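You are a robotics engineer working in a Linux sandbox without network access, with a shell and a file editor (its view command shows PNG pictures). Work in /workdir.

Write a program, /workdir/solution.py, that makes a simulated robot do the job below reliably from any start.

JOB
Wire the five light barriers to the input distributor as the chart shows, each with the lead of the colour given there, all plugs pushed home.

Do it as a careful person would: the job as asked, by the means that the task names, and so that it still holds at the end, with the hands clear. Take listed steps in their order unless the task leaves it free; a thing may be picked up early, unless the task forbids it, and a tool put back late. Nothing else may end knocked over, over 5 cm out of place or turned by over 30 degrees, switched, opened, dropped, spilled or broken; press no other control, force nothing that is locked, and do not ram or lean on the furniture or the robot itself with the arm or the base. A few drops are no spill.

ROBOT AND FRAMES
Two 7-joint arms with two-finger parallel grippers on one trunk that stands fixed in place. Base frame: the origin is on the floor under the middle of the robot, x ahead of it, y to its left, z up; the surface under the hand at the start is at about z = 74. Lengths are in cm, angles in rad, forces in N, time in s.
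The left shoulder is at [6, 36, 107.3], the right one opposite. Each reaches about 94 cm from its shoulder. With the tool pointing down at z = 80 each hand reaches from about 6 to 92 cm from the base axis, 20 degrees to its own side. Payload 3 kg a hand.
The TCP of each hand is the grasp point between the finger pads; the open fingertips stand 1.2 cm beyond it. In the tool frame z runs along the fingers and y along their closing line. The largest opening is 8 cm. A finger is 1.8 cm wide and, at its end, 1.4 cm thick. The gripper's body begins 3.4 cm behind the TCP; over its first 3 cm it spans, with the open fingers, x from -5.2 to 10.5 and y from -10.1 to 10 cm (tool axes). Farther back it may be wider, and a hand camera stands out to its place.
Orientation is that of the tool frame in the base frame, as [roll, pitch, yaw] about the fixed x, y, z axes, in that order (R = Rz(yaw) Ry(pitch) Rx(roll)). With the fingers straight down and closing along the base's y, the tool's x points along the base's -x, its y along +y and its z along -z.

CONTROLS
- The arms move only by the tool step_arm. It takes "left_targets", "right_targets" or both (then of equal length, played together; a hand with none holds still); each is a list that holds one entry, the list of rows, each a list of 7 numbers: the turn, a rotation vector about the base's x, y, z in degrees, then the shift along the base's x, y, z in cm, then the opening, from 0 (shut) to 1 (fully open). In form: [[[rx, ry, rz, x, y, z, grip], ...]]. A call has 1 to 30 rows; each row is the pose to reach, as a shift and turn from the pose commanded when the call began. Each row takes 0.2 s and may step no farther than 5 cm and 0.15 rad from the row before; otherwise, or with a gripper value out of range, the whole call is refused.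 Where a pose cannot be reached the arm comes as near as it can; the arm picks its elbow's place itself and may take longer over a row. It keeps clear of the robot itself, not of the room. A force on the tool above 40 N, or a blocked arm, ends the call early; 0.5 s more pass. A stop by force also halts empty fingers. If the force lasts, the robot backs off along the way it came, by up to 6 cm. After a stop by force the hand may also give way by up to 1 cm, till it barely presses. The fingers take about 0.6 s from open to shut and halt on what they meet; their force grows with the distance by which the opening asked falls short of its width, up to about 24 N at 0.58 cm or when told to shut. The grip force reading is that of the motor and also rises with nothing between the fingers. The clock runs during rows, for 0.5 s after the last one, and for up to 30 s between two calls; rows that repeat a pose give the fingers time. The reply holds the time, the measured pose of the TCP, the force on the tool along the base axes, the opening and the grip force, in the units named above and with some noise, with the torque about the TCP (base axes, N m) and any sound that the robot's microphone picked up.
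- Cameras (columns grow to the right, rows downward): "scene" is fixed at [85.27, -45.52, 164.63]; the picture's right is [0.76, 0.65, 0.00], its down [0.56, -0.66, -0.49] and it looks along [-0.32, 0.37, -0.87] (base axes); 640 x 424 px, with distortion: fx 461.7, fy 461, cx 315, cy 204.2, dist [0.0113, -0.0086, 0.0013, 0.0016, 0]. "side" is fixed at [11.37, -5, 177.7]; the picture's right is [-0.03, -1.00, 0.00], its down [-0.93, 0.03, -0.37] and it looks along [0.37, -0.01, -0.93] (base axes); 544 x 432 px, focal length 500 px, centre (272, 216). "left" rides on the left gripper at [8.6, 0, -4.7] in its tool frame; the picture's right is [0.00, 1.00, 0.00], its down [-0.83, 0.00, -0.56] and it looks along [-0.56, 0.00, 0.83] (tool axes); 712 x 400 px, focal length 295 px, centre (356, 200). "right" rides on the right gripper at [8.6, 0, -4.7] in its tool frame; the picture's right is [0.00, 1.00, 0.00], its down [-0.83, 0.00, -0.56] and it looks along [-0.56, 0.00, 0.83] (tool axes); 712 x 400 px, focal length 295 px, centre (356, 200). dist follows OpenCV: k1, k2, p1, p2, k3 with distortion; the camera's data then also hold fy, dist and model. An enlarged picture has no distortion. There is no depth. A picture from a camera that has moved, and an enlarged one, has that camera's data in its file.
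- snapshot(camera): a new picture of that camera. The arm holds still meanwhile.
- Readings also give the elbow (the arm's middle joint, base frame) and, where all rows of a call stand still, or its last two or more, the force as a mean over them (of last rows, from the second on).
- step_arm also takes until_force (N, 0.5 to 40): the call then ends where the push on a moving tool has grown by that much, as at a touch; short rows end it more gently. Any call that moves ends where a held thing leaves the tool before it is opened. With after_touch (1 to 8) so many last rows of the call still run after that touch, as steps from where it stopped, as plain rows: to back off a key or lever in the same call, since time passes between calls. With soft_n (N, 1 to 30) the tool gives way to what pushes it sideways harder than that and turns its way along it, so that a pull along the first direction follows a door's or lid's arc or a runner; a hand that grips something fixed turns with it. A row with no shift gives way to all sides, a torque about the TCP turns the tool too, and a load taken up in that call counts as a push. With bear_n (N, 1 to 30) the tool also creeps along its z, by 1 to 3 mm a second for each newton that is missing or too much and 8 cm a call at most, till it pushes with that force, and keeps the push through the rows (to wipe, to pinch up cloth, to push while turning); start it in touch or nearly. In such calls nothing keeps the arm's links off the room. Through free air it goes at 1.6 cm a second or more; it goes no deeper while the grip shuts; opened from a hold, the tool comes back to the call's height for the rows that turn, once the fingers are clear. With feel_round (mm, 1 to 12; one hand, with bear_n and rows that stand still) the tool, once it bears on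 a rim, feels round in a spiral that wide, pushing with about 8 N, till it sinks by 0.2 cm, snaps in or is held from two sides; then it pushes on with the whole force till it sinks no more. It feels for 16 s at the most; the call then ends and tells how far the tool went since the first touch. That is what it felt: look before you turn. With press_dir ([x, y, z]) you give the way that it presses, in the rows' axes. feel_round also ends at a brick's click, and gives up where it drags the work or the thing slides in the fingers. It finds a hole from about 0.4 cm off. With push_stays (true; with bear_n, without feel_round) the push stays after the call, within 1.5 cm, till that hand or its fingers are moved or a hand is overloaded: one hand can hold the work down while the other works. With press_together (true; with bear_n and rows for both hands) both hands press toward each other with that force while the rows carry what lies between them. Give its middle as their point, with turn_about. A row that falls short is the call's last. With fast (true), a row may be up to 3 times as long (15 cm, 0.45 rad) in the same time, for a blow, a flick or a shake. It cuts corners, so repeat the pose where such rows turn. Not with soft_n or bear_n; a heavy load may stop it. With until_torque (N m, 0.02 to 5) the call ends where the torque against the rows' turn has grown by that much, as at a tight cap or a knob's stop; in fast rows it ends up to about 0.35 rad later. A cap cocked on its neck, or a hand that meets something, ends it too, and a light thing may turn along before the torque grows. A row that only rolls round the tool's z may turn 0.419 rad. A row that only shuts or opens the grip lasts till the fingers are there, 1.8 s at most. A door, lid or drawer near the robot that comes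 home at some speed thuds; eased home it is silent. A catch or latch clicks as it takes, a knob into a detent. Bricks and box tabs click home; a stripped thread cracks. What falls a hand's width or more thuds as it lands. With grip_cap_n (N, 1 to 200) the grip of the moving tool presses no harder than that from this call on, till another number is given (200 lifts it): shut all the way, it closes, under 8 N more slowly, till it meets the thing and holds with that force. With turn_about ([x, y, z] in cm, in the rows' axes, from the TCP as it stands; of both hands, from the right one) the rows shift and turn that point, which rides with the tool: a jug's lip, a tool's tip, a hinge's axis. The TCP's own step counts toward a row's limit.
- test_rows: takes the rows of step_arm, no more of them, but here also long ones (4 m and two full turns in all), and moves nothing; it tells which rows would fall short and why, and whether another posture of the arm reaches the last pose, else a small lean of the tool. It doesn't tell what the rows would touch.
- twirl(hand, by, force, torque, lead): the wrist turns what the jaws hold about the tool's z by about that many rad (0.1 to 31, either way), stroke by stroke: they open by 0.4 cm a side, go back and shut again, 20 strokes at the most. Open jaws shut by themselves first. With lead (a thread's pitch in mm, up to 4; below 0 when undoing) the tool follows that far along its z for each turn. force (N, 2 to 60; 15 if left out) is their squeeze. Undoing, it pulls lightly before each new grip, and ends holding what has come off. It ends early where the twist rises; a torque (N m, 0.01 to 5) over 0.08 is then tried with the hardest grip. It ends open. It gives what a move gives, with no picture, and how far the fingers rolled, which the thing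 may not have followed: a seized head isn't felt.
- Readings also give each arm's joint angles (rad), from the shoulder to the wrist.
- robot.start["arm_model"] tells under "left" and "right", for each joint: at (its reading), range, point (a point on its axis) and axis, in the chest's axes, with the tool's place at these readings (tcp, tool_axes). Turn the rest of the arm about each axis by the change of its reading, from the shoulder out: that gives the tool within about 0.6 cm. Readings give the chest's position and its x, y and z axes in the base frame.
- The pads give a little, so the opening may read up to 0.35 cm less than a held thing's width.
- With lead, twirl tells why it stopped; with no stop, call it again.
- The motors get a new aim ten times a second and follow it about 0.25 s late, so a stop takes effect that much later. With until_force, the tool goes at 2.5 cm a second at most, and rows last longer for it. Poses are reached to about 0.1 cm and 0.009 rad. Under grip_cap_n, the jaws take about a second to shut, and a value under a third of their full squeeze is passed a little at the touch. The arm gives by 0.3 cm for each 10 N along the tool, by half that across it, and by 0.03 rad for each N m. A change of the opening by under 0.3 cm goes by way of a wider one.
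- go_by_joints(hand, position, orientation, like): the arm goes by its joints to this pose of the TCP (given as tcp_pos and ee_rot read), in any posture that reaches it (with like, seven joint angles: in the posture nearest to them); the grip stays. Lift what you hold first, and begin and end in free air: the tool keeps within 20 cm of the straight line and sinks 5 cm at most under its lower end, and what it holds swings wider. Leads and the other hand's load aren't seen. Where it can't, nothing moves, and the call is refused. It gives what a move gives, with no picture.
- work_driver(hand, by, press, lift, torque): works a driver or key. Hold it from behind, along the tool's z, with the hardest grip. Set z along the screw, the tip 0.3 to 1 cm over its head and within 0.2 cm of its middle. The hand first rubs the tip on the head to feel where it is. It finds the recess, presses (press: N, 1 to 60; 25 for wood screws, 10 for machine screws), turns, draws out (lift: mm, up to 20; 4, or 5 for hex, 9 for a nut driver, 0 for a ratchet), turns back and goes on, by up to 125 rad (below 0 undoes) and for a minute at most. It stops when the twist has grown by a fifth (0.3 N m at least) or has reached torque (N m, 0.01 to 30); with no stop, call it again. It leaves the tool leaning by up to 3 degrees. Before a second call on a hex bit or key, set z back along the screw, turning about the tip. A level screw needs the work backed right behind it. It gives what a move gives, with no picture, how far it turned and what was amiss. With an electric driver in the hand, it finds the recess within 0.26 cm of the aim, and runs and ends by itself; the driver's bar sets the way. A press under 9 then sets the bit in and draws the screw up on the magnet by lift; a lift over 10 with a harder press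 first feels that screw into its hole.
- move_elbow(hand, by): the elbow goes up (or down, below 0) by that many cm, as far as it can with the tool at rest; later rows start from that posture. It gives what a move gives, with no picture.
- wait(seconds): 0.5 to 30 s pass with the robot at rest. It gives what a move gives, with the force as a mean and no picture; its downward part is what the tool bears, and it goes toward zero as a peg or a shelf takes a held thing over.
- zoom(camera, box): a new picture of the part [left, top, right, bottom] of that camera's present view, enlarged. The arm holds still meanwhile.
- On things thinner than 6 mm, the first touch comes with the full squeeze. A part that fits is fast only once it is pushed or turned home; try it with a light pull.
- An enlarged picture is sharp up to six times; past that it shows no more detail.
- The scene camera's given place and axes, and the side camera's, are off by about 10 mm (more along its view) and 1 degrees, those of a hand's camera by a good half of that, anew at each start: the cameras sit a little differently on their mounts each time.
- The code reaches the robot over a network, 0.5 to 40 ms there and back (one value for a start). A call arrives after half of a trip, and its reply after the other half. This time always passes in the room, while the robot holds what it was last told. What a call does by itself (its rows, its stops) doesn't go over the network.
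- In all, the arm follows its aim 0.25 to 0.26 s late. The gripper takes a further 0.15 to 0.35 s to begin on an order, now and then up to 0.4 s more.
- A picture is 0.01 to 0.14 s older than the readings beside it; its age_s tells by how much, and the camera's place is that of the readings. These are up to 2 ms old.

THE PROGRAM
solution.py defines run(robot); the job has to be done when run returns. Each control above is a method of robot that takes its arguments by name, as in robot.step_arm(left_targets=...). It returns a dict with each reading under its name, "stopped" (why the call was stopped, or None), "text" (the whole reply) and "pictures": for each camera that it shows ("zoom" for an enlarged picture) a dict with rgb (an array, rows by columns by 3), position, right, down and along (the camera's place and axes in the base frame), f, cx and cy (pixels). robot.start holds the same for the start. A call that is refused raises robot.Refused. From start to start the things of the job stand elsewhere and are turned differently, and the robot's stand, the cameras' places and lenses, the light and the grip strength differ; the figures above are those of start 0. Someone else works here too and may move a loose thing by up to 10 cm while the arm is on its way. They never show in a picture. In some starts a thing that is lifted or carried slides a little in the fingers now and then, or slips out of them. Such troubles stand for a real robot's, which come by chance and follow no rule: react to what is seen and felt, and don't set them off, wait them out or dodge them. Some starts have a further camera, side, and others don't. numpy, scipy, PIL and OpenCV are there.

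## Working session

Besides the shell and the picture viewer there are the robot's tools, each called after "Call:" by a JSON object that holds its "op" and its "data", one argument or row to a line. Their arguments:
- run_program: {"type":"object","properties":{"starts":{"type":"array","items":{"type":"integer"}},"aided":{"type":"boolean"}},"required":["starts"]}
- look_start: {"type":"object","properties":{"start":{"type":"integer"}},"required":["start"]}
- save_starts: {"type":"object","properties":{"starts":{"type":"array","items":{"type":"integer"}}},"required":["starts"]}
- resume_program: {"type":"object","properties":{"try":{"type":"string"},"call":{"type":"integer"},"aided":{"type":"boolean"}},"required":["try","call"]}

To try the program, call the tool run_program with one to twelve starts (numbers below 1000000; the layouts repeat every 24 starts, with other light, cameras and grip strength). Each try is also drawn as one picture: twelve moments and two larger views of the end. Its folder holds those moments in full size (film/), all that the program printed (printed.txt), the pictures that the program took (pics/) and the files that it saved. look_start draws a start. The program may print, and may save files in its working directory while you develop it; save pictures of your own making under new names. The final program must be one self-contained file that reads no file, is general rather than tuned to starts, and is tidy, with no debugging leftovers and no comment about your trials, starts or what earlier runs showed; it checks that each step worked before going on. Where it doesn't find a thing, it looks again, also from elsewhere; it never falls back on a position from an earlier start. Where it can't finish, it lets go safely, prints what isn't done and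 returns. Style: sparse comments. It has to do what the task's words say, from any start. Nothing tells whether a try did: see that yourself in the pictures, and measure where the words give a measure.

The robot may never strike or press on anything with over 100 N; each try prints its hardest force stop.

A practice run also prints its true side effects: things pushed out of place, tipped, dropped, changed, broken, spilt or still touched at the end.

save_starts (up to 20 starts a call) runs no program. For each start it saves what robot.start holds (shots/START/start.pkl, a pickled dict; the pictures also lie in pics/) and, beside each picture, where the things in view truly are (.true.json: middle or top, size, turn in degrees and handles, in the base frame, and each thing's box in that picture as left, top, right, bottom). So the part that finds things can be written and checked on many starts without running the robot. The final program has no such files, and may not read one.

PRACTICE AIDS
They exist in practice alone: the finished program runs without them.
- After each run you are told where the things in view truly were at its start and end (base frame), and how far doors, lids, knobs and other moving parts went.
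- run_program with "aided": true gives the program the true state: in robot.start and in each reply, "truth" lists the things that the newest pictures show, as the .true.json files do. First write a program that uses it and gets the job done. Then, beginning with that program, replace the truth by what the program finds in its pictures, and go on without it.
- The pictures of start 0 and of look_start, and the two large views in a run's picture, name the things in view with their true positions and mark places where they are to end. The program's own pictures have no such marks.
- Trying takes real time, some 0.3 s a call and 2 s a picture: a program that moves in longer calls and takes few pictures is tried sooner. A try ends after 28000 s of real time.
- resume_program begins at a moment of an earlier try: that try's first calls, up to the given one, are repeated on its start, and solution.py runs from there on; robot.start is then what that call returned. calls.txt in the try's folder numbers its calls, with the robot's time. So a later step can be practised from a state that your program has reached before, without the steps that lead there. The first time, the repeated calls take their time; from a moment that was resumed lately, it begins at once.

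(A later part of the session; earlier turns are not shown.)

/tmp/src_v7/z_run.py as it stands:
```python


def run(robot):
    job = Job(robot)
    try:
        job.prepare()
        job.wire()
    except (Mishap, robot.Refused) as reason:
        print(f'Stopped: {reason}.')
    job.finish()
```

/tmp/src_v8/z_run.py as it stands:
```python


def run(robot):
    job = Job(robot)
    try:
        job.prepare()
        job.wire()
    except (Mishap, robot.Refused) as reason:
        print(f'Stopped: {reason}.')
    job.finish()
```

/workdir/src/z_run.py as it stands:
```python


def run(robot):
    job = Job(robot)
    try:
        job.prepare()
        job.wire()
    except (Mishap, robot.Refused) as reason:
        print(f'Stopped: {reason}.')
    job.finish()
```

View /workdir/runs/027_start63/film.png

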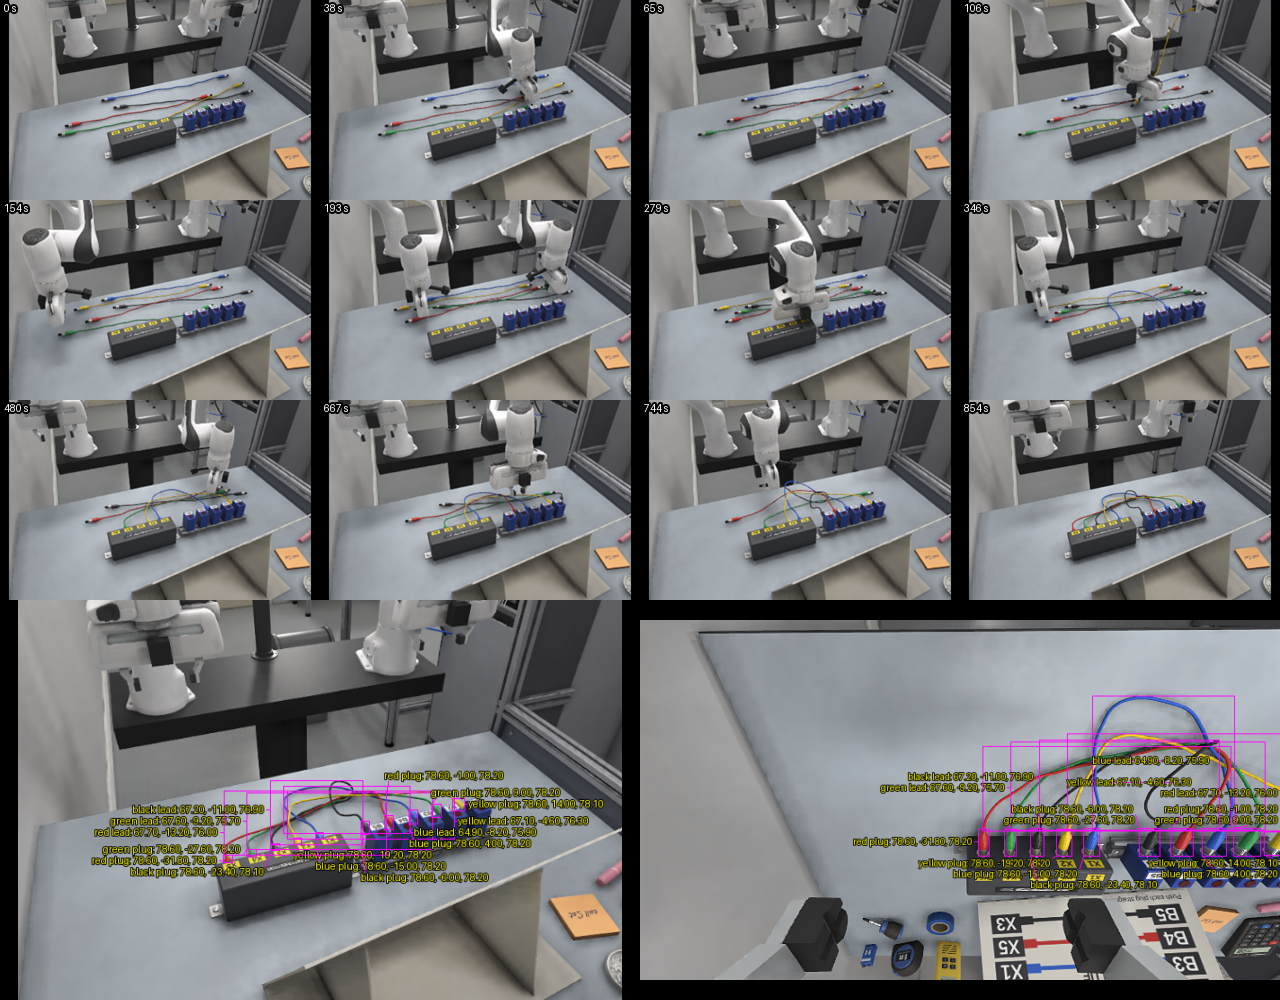

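```bash
cd /workdir && cat dev/build.sh && ls -la src dev && diff -rq src /tmp/src_v8; dev/build.sh && wc solution.py && python -c "import ast;ast.parse(open('solution.py').read())" && sed -n 1,420p solution.py
```

```text
#!/bin/bash
cd /workdir; cat src/[a-y]_*.py > dev/core.py
if [ -n "$1" ]; then cat dev/core.py "$@" > solution.py; else cat dev/core.py src/z_run.py > solution.py; fi
python3 -m py_compile solution.py && rm -rf __pycache__
dev:
total 276
drwxr-xr-x 2 agent agent  4096 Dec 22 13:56 .
drwxr-xr-x 9 agent agent  4096 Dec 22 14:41 ..
-rw-r--r-- 1 agent agent  1851 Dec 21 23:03 base.py
-rwxr-xr-x 1 agent agent   223 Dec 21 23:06 build.sh
-rw-r--r-- 1 agent agent  1515 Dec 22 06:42 bury.py
-rw-r--r-- 1 agent agent 92066 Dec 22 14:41 core.py
-rw-r--r-- 1 agent agent  7703 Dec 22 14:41 dbg.py
-rw-r--r-- 1 agent agent  1518 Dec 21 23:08 e1.py
-rw-r--r-- 1 agent agent  1343 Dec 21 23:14 e2.py
-rw-r--r-- 1 agent agent   848 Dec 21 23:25 e3.py
-rw-r--r-- 1 agent agent  1555 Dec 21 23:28 e4.py
-rw-r--r-- 1 agent agent  2255 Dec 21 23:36 e5.py
-rw-r--r-- 1 agent agent   182 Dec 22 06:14 ed.py
-rw-r--r-- 1 agent agent  1675 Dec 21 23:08 exp_common.py
-rw-r--r-- 1 agent agent  1685 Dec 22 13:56 hook.py
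-rw-r--r-- 1 agent agent   532 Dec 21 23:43 layouts.py
-rwxr-xr-x 1 agent agent   221 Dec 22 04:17 log.sh
-rw-r--r-- 1 agent agent   894 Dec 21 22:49 mont.py
-rw-r--r-- 1 agent agent  1195 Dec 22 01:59 pics.py
-rw-r--r-- 1 agent agent   616 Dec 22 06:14 resume.py
-rw-r--r-- 1 agent agent   431 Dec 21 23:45 t1.py
-rw-r--r-- 1 agent agent   514 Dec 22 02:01 t10.py
-rw-r--r-- 1 agent agent  3745 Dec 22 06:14 t11.py
-rw-r--r-- 1 agent agent  1009 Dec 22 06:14 t12.py
-rw-r--r-- 1 agent agent  1074 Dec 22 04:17 t13.py
-rw-r--r-- 1 agent agent   600 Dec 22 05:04 t14.py
-rw-r--r-- 1 agent agent   772 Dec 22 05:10 t15.py
-rw-r--r-- 1 agent agent  1038 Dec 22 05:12 t16.py
-rw-r--r-- 1 agent agent  1362 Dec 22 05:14 t17.py
-rw-r--r-- 1 agent agent  2441 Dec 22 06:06 t18.py
-rw-r--r-- 1 agent agent  1532 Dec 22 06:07 t19.py
-rw-r--r-- 1 agent agent   918 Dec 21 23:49 t2.py
-rw-r--r-- 1 agent agent   629 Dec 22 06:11 t20.py
-rw-r--r-- 1 agent agent   202 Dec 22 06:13 t21.py
-rw-r--r-- 1 agent agent   764 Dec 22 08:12 t22.py
-rw-r--r-- 1 agent agent   642 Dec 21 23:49 t3.py
-rw-r--r-- 1 agent agent  1140 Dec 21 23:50 t4.py
-rw-r--r-- 1 agent agent   379 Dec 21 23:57 t5.py
-rw-r--r-- 1 agent agent   600 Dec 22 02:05 t6.py
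-rw-r--r-- 1 agent agent  1906 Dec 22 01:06 t7.py
-rw-r--r-- 1 agent agent   422 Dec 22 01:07 t8.py
-rw-r--r-- 1 agent agent  1201 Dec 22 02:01 t9.py
-rw-r--r-- 1 agent agent   335 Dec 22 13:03 tilt.py
-rw-r--r-- 1 agent agent   545 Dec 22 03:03 track.py
-rw-r--r-- 1 agent agent  3358 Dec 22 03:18 u.py
-rw-r--r-- 1 agent agent   609 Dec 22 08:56 unplug.py

src:
total 128
drwxr-xr-x 2 agent agent  4096 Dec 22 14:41 .
drwxr-xr-x 9 agent agent  4096 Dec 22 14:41 ..
-rw-r--r-- 1 agent agent  4953 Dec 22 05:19 a_head.py
-rw-r--r-- 1 agent agent  5968 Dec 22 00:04 b_sockets.py
-rw-r--r-- 1 agent agent  4903 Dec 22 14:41 c_reading.py
-rw-r--r-- 1 agent agent  2388 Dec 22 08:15 d_bench.py
-rw-r--r-- 1 agent agent  9362 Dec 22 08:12 e_plugs.py
-rw-r--r-- 1 agent agent  8276 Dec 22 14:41 f_layout.py
-rw-r--r-- 1 agent agent  8777 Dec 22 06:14 g_grasps.py
-rw-r--r-- 1 agent agent 16076 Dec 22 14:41 h_plans.py
-rw-r--r-- 1 agent agent  8937 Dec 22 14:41 m_robot.py
-rw-r--r-- 1 agent agent 22426 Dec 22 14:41 p_job.py
-rw-r--r-- 1 agent agent   189 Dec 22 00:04 z_run.py
 1771 10335 92255 solution.py
"""Wires five light barriers to the input distributor as the wiring chart shows."""
import collections
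import contextlib
import itertools
import math
import re

import cv2
import numpy as np
from numpy.lib.stride_tricks import sliding_window_view
from scipy import ndimage
from scipy.optimize import least_squares, minimize
from scipy.sparse import csgraph, csr_matrix
from scipy.spatial.transform import Rotation

# Lengths are in cm, angles in degrees unless named otherwise.
TABLE = 74.0
SOCKET_HEIGHT = 4.15
RING_RADIUS = 0.88
MAX_OPENING = 8.0
CAMERA_PLACE = np.array([8.6, 0.0, -4.7])
CAMERA_TILT = 34.2
HANDS = ('left', 'right')
SIDE = {'left': 1, 'right': -1}
UP = np.array([0.0, 0.0, 1.0])
FINGERS_DOWN = np.diag([-1.0, 1.0, -1.0])


def turn(axis, degrees):
    return Rotation.from_euler(axis, degrees, degrees=True).as_matrix()


def tool_axes(angles):
    """Fingers down, turned by (yaw, pitch, roll): the camera looks toward yaw, pitch lowers its gaze."""
    return turn('ZYX', angles) @ FINGERS_DOWN


def heading(yaw):
    return np.stack([np.cos(np.radians(yaw)), np.sin(np.radians(yaw)), np.zeros(np.shape(yaw))], axis=-1)


def yaw_of(vector):
    return np.degrees(np.arctan2(vector[..., 1], vector[..., 0]))


def flat_distance(a, b):
    return np.linalg.norm((np.asarray(a) - b)[..., :2], axis=-1)


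def distance_to(points, course):
    return flat_distance(np.asarray(points)[..., None, :], course).min(axis=-1)


def other_hand(hand):
    return HANDS[hand == 'left']


def beyond(value, limit):
    return np.maximum(value - limit, 0)


def combinations(*values):
    return np.array(list(itertools.product(*values)), float)


def wrap(degrees):
    return (degrees + 180.0) % 360.0 - 180.0


def unit(vector):
    return vector / np.linalg.norm(vector, axis=-1, keepdims=True)


def box_corners(origin, axes, *spans):
    return origin + combinations(*spans) @ np.transpose(axes)


def fill_hull(image, pixels, value):
    hull = cv2.convexHull(np.round(np.clip(pixels, -9999, 9999) * 16).astype(np.int32))
    cv2.fillConvexPoly(image, hull, value, shift=4)


class Pose:
    def __init__(self, place, yaw=0.0, pitch=0.0, roll=0.0):
        self.place, self.angles = np.array(place, float), np.array([yaw, pitch, roll], float)
        self.axes = tool_axes(self.angles)

    def shifted(self, shift):
        return Pose(self.place + shift, *self.angles)

    def toward(self, other, part):
        return Pose(self.place + part * (other.place - self.place), *self.angles + part * (other.angles - self.angles))

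    def raised_to(self, height):
        return Pose([*self.place[:2], TABLE + height], *self.angles)


class View:
    """A hand camera's picture; `mount` (turn in rad, shift) corrects its stated place, `pads` stand in it."""

    def __init__(self, picture, mount=None, pads=()):
        mount = np.zeros(6) if mount is None else mount
        stated = np.column_stack([picture['right'], picture['down'], picture['along']])
        self.picture, self.pads = picture, pads
        self.axes = stated @ Rotation.from_rotvec(mount[:3]).as_matrix()
        self.place = np.asarray(picture['position']) + stated @ mount[3:]
        self.f = picture['f']
        self.centre = np.array([picture['cx'], picture['cy']]) - 0.5
        self.rgb = picture['rgb']

    def project(self, points):
        local = (np.asarray(points) - self.place) @ self.axes
        return self.centre + self.f * local[..., :2] / np.maximum(local[..., 2:], 1e-3)

    def ray(self, pixels):
        xy = (np.asarray(pixels, float) - self.centre) / self.f
        return unit(np.concatenate([xy, np.ones_like(xy[..., :1])], -1) @ self.axes.T)

    def on_plane(self, pixels, point, normal):
        rays = self.ray(pixels)
        return self.place + rays * (((point - self.place) @ normal) / (rays @ normal))[..., None]

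    def shows(self, points, margin=2):
        uv = self.project(points)
        height, width = self.rgb.shape[:2]
        return ((uv[..., 0] > margin) & (uv[..., 0] < width - 1 - margin)
                & (uv[..., 1] > margin) & (uv[..., 1] < height - 1 - margin))

    def covered_by(self, solids):
        mask = np.zeros(self.rgb.shape[:2], np.uint8)
        for corners in solids:
            if ((corners - self.place) @ self.axes[:, 2]).min() > 1:
                fill_hull(mask, self.project(corners), 1)
        return mask > 0

    def sample(self, points, image=None):
        """The picture's values at a 2-d grid of points."""
        uv = np.clip(self.project(points), -9, 9999).astype(np.float32)
        image = self.rgb if image is None else image
        return cv2.remap(image.astype(np.float32), uv[..., 0], uv[..., 1], cv2.INTER_LINEAR,
                         borderMode=cv2.BORDER_REPLICATE)


def grid(origin, row_axis, rows, column_axis, columns):
    return (np.asarray(origin) + np.asarray(rows)[:, None, None] * row_axis
            + np.asarray(columns)[None, :, None] * column_axis)


# ---------------------------------------------------------------- sockets

class Row:
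    """Five sockets side by side, listed from the robot's left to its right."""

    def __init__(self, centre, yaw, pitch):
        self.centre, self.yaw, self.pitch = np.array(centre, float), float(yaw), float(pitch)
        self.inward = heading(yaw)
        self.leftward = heading(yaw + 90)
        self.sockets = self.centre + np.outer(np.arange(2, -3, -1), self.leftward) * pitch


def ring_candidates(view):
    """Likely socket rings as rows of x, y, match and blueness of the housing."""
    step, level = 0.1, TABLE + SOCKET_HEIGHT
    offsets = np.arange(-13, 14) * step
    radius = np.hypot(*np.meshgrid(offsets, offsets))
    pattern = np.exp(-((radius - RING_RADIUS) / 0.15) ** 2) + 0.35 * np.exp(-((radius - 0.55) / 0.1) ** 2)
    light = np.sqrt(view.rgb.min(axis=2).astype(np.float32) + 4)
    ys, zs = np.arange(-55, 50, step), np.arange(-2.4, 2.41, step)
    ahead, left = heading(0), heading(90)
    found = []
    for x in np.arange(view.place[0] + 10, 100, 2.0):
        points = grid([x, 0, level], UP, zs, left, ys)
        match = cv2.matchTemplate(view.sample(points, light), pattern.astype(np.float32), cv2.TM_CCOEFF_NORMED)
        peaks = (match > 0.4) & (match == ndimage.maximum_filter(match, 15))
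        for i, j in zip(*np.nonzero(peaks)):
            point = points[i + 13, j + 13]
            if not view.shows(point, 10):
                continue
            housing = view.sample(grid(point, UP, [-1.25, 1.2], left, [-0.7, 0, 0.7])).mean(axis=(0, 1))
            place = view.on_plane(view.project(point), level * UP, UP)
            if abs((place - point) @ ahead) < 2.5:
                found.append([place[0], place[1], match[i, j], (housing[2] - housing[0]) / (housing.sum() + 10)])
    kept = []
    for candidate in sorted(found, key=lambda c: -c[2]):
        if all(math.dist(candidate[:2], other[:2]) > 1.5 for other in kept):
            kept.append(candidate)
    return np.array(kept[:60]).reshape(-1, 4)


def find_row(view, blue):
    """The barriers' row (blue housings) or the distributor's, roughly; None if it isn't seen whole."""
    rings = ring_candidates(view)
    rings = rings[(rings[:, 3] > 0.16) == blue]
    best, best_score = None, 2.5
    for first, last in itertools.permutations(rings[:, :2], 2):
        span = first - last
        if not (13 < np.linalg.norm(span) < 26 and abs(wrap(yaw_of(span) - 90)) < 30):
            continue
        expected = first - np.outer(np.arange(5) / 4, span)
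        distance = np.linalg.norm(expected[:, None] - rings[None, :, :2], axis=2)
        if distance.min(axis=1).max() > 0.6:
            continue
        members = rings[distance.argmin(axis=1)]
        if members[:, 2].sum() > best_score:
            best_score = members[:, 2].sum()
            best = Row([*members[:, :2].mean(axis=0), TABLE + SOCKET_HEIGHT], yaw_of(span) - 90,
                       np.linalg.norm(span) / 4)
    return best


def ring_pixel(view, row, guess):
    """The exact pixel of the middle of the ring near `guess`, or None."""
    step = 0.05
    offsets = np.arange(-26, 27) * step
    radius = np.hypot(*np.meshgrid(offsets, offsets))
    pattern = np.exp(-((radius - RING_RADIUS) / 0.13) ** 2) + 0.35 * np.exp(-((radius - 0.55) / 0.08) ** 2)
    light = np.sqrt(view.rgb.min(axis=2).astype(np.float32) + 4)
    wide = np.arange(-62, 63) * step
    points = grid(guess, UP, wide, row.leftward, wide)
    match = cv2.matchTemplate(view.sample(points, light), pattern.astype(np.float32), cv2.TM_CCOEFF_NORMED)
    i, j = np.unravel_index(match.argmax(), match.shape)
    centre = points[i + 26, j + 26]
    if match[i, j] < 0.45 or not view.shows(centre, 25):
        return None
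    angles = np.linspace(0, 2 * np.pi, 48, endpoint=False)
    spokes = np.outer(np.cos(angles), row.leftward) + np.outer(np.sin(angles), UP)
    radii = np.arange(0.66, 1.2, 0.01)
    design = np.column_stack([np.cos(angles), np.sin(angles), np.ones(48)])
    for _ in range(2):
        profile = view.sample(centre + spokes[:, None] * radii[None, :, None], light)
        weight = np.clip(profile - (0.5 * profile.max(1) + 0.5 * profile.min(1))[:, None], 0, None) + 1e-6
        ridge = (weight * radii).sum(1) / weight.sum(1)
        fit = least_squares(lambda p: design @ p - ridge, [0, 0, RING_RADIUS], loss='soft_l1', f_scale=0.02)
        centre = centre + fit.x[0] * row.leftward + fit.x[1] * UP
    return view.project(centre) if np.median(np.abs(fit.fun)) < 0.035 else None


def adjust(sightings, rows, mounts):
    """Fits both rows and both camera mounts to sightings of (hand, picture, socket index, pixel)."""
    def unpack(p):
        return ({hand: Row(p[5 * k:5 * k + 3], p[5 * k + 3], p[5 * k + 4]) for k, hand in enumerate(HANDS)},
                {hand: p[10 + 6 * k:16 + 6 * k] for k, hand in enumerate(HANDS)})

    def misfit(p):
        new_rows, new_mounts = unpack(p)
        views, errors = {}, []
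        for hand, picture, index, pixel in sightings:
            if id(picture) not in views:
                views[id(picture)] = View(picture, new_mounts[hand])
            errors.append((views[id(picture)].project(new_rows[hand].sockets[index]) - pixel) / 0.3)
        errors += [mount / np.repeat([0.015, 0.8], 3) for mount in new_mounts.values()]
        errors += [[(row.centre[2] - TABLE - SOCKET_HEIGHT) / 0.5] for row in new_rows.values()]
        return np.concatenate(errors)

    start = np.concatenate([[*rows[hand].centre, rows[hand].yaw, rows[hand].pitch] for hand in HANDS]
                           + [mounts[hand] for hand in HANDS])
    scale = np.concatenate([np.ones(10), np.tile(np.repeat([0.02, 1.0], 3), 2)])
    fit = least_squares(misfit, least_squares(misfit, start, x_scale=scale).x, x_scale=scale,
                        loss='soft_l1', f_scale=2.0)
    return (*unpack(fit.x), 0.3 * float(np.median(np.abs(fit.fun[:2 * len(sightings) + 1]))))


# ---------------------------------------------------------------- colours and print

# The leads' colours as multiples of a neutral background.
TINTS = {'red': (1.24, 0.45, 0.43), 'yellow': (1.47, 1.23, 0.39), 'green': (0.49, 0.97, 0.56),
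         'blue': (0.48, 0.69, 1.2)}
COLOURS = (*TINTS, 'black')
DIGIT_STROKES = (
    ((1, 4), (10, 1), (10, 19), (1, 19), (19, 19)),
    ((2, 5), (5, 1), (14, 1), (18, 5), (15, 10), (1, 19), (19, 19)),
    ((2, 4), (6, 1), (14, 1), (18, 5), (14, 9), (8, 10), (15, 10), (19, 15), (14, 19), (6, 19), (1, 15)),
    ((14, 20), (14, 0), (0, 14), (20, 14)),
    ((18, 1), (4, 1), (3, 10), (10, 7), (16, 9), (19, 14), (16, 18), (7, 19), (1, 16)))


def hue_and_saturation(ratio):
    red, green, blue = np.moveaxis(np.asarray(ratio, np.float32), -1, 0)
    a, b = red - 0.5 * (green + blue), 0.866 * (green - blue)
    return np.degrees(np.arctan2(b, a)), np.hypot(a, b) / ((red + green + blue) / 3 + 0.15)


def colour_shares(ratio):
    """How much of each pixel has each lead's colour (0 to 1), from its ratio to the background."""
    hue, saturation = hue_and_saturation(ratio)
    shares = {}
    for colour, tint in TINTS.items():
        own_hue, own_saturation = hue_and_saturation(tint)
        shares[colour] = (np.clip(1.6 * saturation / own_saturation - 0.3, 0, 1)
                          * np.clip((32 - np.abs(wrap(hue - own_hue))) / 14, 0, 1))
    shares['black'] = np.clip((0.86 - ratio.max(axis=-1)) / 0.32, 0, 1) * (1 - np.max(list(shares.values()), axis=0))
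    return shares


def trimmed(ink):
    rows, columns = np.nonzero(ink)
    return ink[rows.min():rows.max() + 1, columns.min():columns.max() + 1]


def digit_scores(text):
    """How well the digit of a two-character mask, such as B3, matches each of 1 to 5."""
    def standard(ink):
        shape = cv2.GaussianBlur(cv2.resize(trimmed(ink).astype(np.float32), (20, 28)), (0, 0), 1.2)
        return unit((shape - shape.mean()).ravel() + 1e-6)

    if text.sum() < 50:
        return np.zeros(5)
    text = trimmed(text)
    digit = standard(text[:, int(0.57 * text.shape[1]):])
    drawn = [cv2.polylines(np.zeros((110, 80), np.uint8), [np.array(strokes) * (3, 4) + 10], False, 1, 13)
             for strokes in DIGIT_STROKES]
    return np.array([digit @ standard(shape) for shape in drawn])


def best_order(scores, margin):
    """The one-to-one choice of a column for each row, or None if the runner-up comes close."""
    orders = np.array(list(itertools.permutations(range(5))))
    totals = np.asarray(scores)[np.arange(5), orders].sum(axis=1)
    second, first = np.argsort(totals)[-2:]
    return orders[first] if totals[first] - totals[second] > margin else None


def largest_patch(mask):
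    labels, count = ndimage.label(mask)
    return labels == 1 + np.argmax(np.bincount(labels.ravel(), minlength=2)[1:]) if count else mask


def bright_part(image):
    return cv2.threshold(image.astype(np.uint8), 0, 1, cv2.THRESH_OTSU)[1] > 0


def read_labels(view, row):
    """The indices of the row's sockets in the order of the numbers printed over them, or None."""
    scores = []
    for socket in row.sockets:
        points = grid(socket, UP, np.arange(3.4, 1.0, -0.025), row.leftward, np.arange(1.8, -1.8, -0.025))
        label = largest_patch(bright_part(view.sample(points)[..., 0]))
        scores.append(digit_scores(ndimage.binary_fill_holes(label) & ~label))
    numbers = best_order(scores, 0.2)
    return None if numbers is None else np.argsort(numbers)


def read_chart(view, points):
    """{colour: (barrier index, input index)} from the chart seen about the grid of points, or None."""
    image = view.sample(points) * view.shows(points, 0)[..., None]
    paper = cv2.dilate(cv2.blur(image, (3, 3)), np.ones((61, 61), np.uint8)) + 1
    ratio = image / paper
    labels, _ = ndimage.label(ratio.min(axis=2) < 0.58)
    barriers, inputs, colours = [], [], []
    for index, box in enumerate(ndimage.find_objects(labels), 1):
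        line = labels[box] == index
        height, width = line.shape
        if width < 0.3 * image.shape[1] or height > 0.35 * width:
            continue
        text = ndimage.binary_fill_holes(line) & ~line
        ends = digit_scores(text[:, :width // 5]), digit_scores(text[:, -width // 5:])
        if min(ends[0].max(), ends[1].max()) > 0.5:
            middle = np.s_[:, width // 4:-width // 4]
            shares = colour_shares(1.3 * ratio[box][middle][line[middle]])
            barriers.append(ends[0])
            inputs.append(ends[1])
            colours.append([shares[colour].mean() for colour in COLOURS])
    if len(colours) != 5:
        return None
    orders = [best_order(colours, 0.4), best_order(barriers, 0.2), best_order(inputs, 0.2)]
    if any(order is None for order in orders):
        return None
    return {COLOURS[colour]: (int(barrier), int(port)) for colour, barrier, port in zip(*orders)}


# ---------------------------------------------------------------- bench

CELL = 0.2
BENCH_DEPTH, BENCH_LEFT, BENCH_RIGHT = 29.6, 49.0, -53.0
HOUSING_HEIGHT = 8.0


class Bench:
    """The frame at the foot of the devices' faces (inward, leftward, up) and maps laid out in it."""

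    corner = np.array([-42.0, -60.0])
    shape = (300, 600)

    def __init__(self, rows):
        self.rows = rows
        self.yaw = float(np.mean([row.yaw for row in rows.values()]))
        self.axes = turn('z', self.yaw)
        self.origin = np.array([*np.mean([row.centre[:2] for row in rows.values()], axis=0), TABLE])
        self.solids = []
        for row in rows.values():
            foot, axes, half = np.array([*row.centre[:2], TABLE]), turn('z', row.yaw), 2 * row.pitch
            self.solids.append(box_corners(foot, axes, (0, 7), (-half - 2.4, half + 2.4), (0, HOUSING_HEIGHT)))
            self.solids.append(box_corners(foot, axes, (-0.6, 7), (-half - 4.5, half + 4.5), (0, 1.2)))
        self.cells = self.world(np.dstack([*self.corner[:, None, None] + CELL * np.indices(self.shape),
                                           np.zeros(self.shape)]))
        inward, leftward, _ = np.moveaxis(self.local(self.cells), -1, 0)
        self.heights = np.where((leftward > BENCH_LEFT) | (leftward < BENCH_RIGHT), 60.0,
                                np.clip(10 * (inward - 11.5), 0, 30)).astype(np.float32)
        for solid in self.solids[::-1]:
            self.draw(self.heights, solid, float(solid[:, 2].max() - TABLE))

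    def world(self, places):
        return self.origin + np.asarray(places, float) @ self.axes.T

    def local(self, points):
        return (np.asarray(points, float) - self.origin) @ self.axes

    def index(self, points):
        cells = np.rint((self.local(points)[..., :2] - self.corner) / CELL).astype(int)
        return np.clip(cells[..., 0], 0, self.shape[0] - 1), np.clip(cells[..., 1], 0, self.shape[1] - 1)

    def draw(self, image, points, value):
        fill_hull(image, ((self.local(points)[:, :2] - self.corner) / CELL)[:, ::-1], value)

    def hand_for(self, point):
        return 'left' if self.local(point)[1] > 0 else 'right'

    def carries(self, points):
        inward, leftward, _ = np.moveaxis(self.local(points), -1, 0)
        return (inward > -BENCH_DEPTH) & (inward < 7) & (leftward < BENCH_LEFT) & (leftward > BENCH_RIGHT)
```

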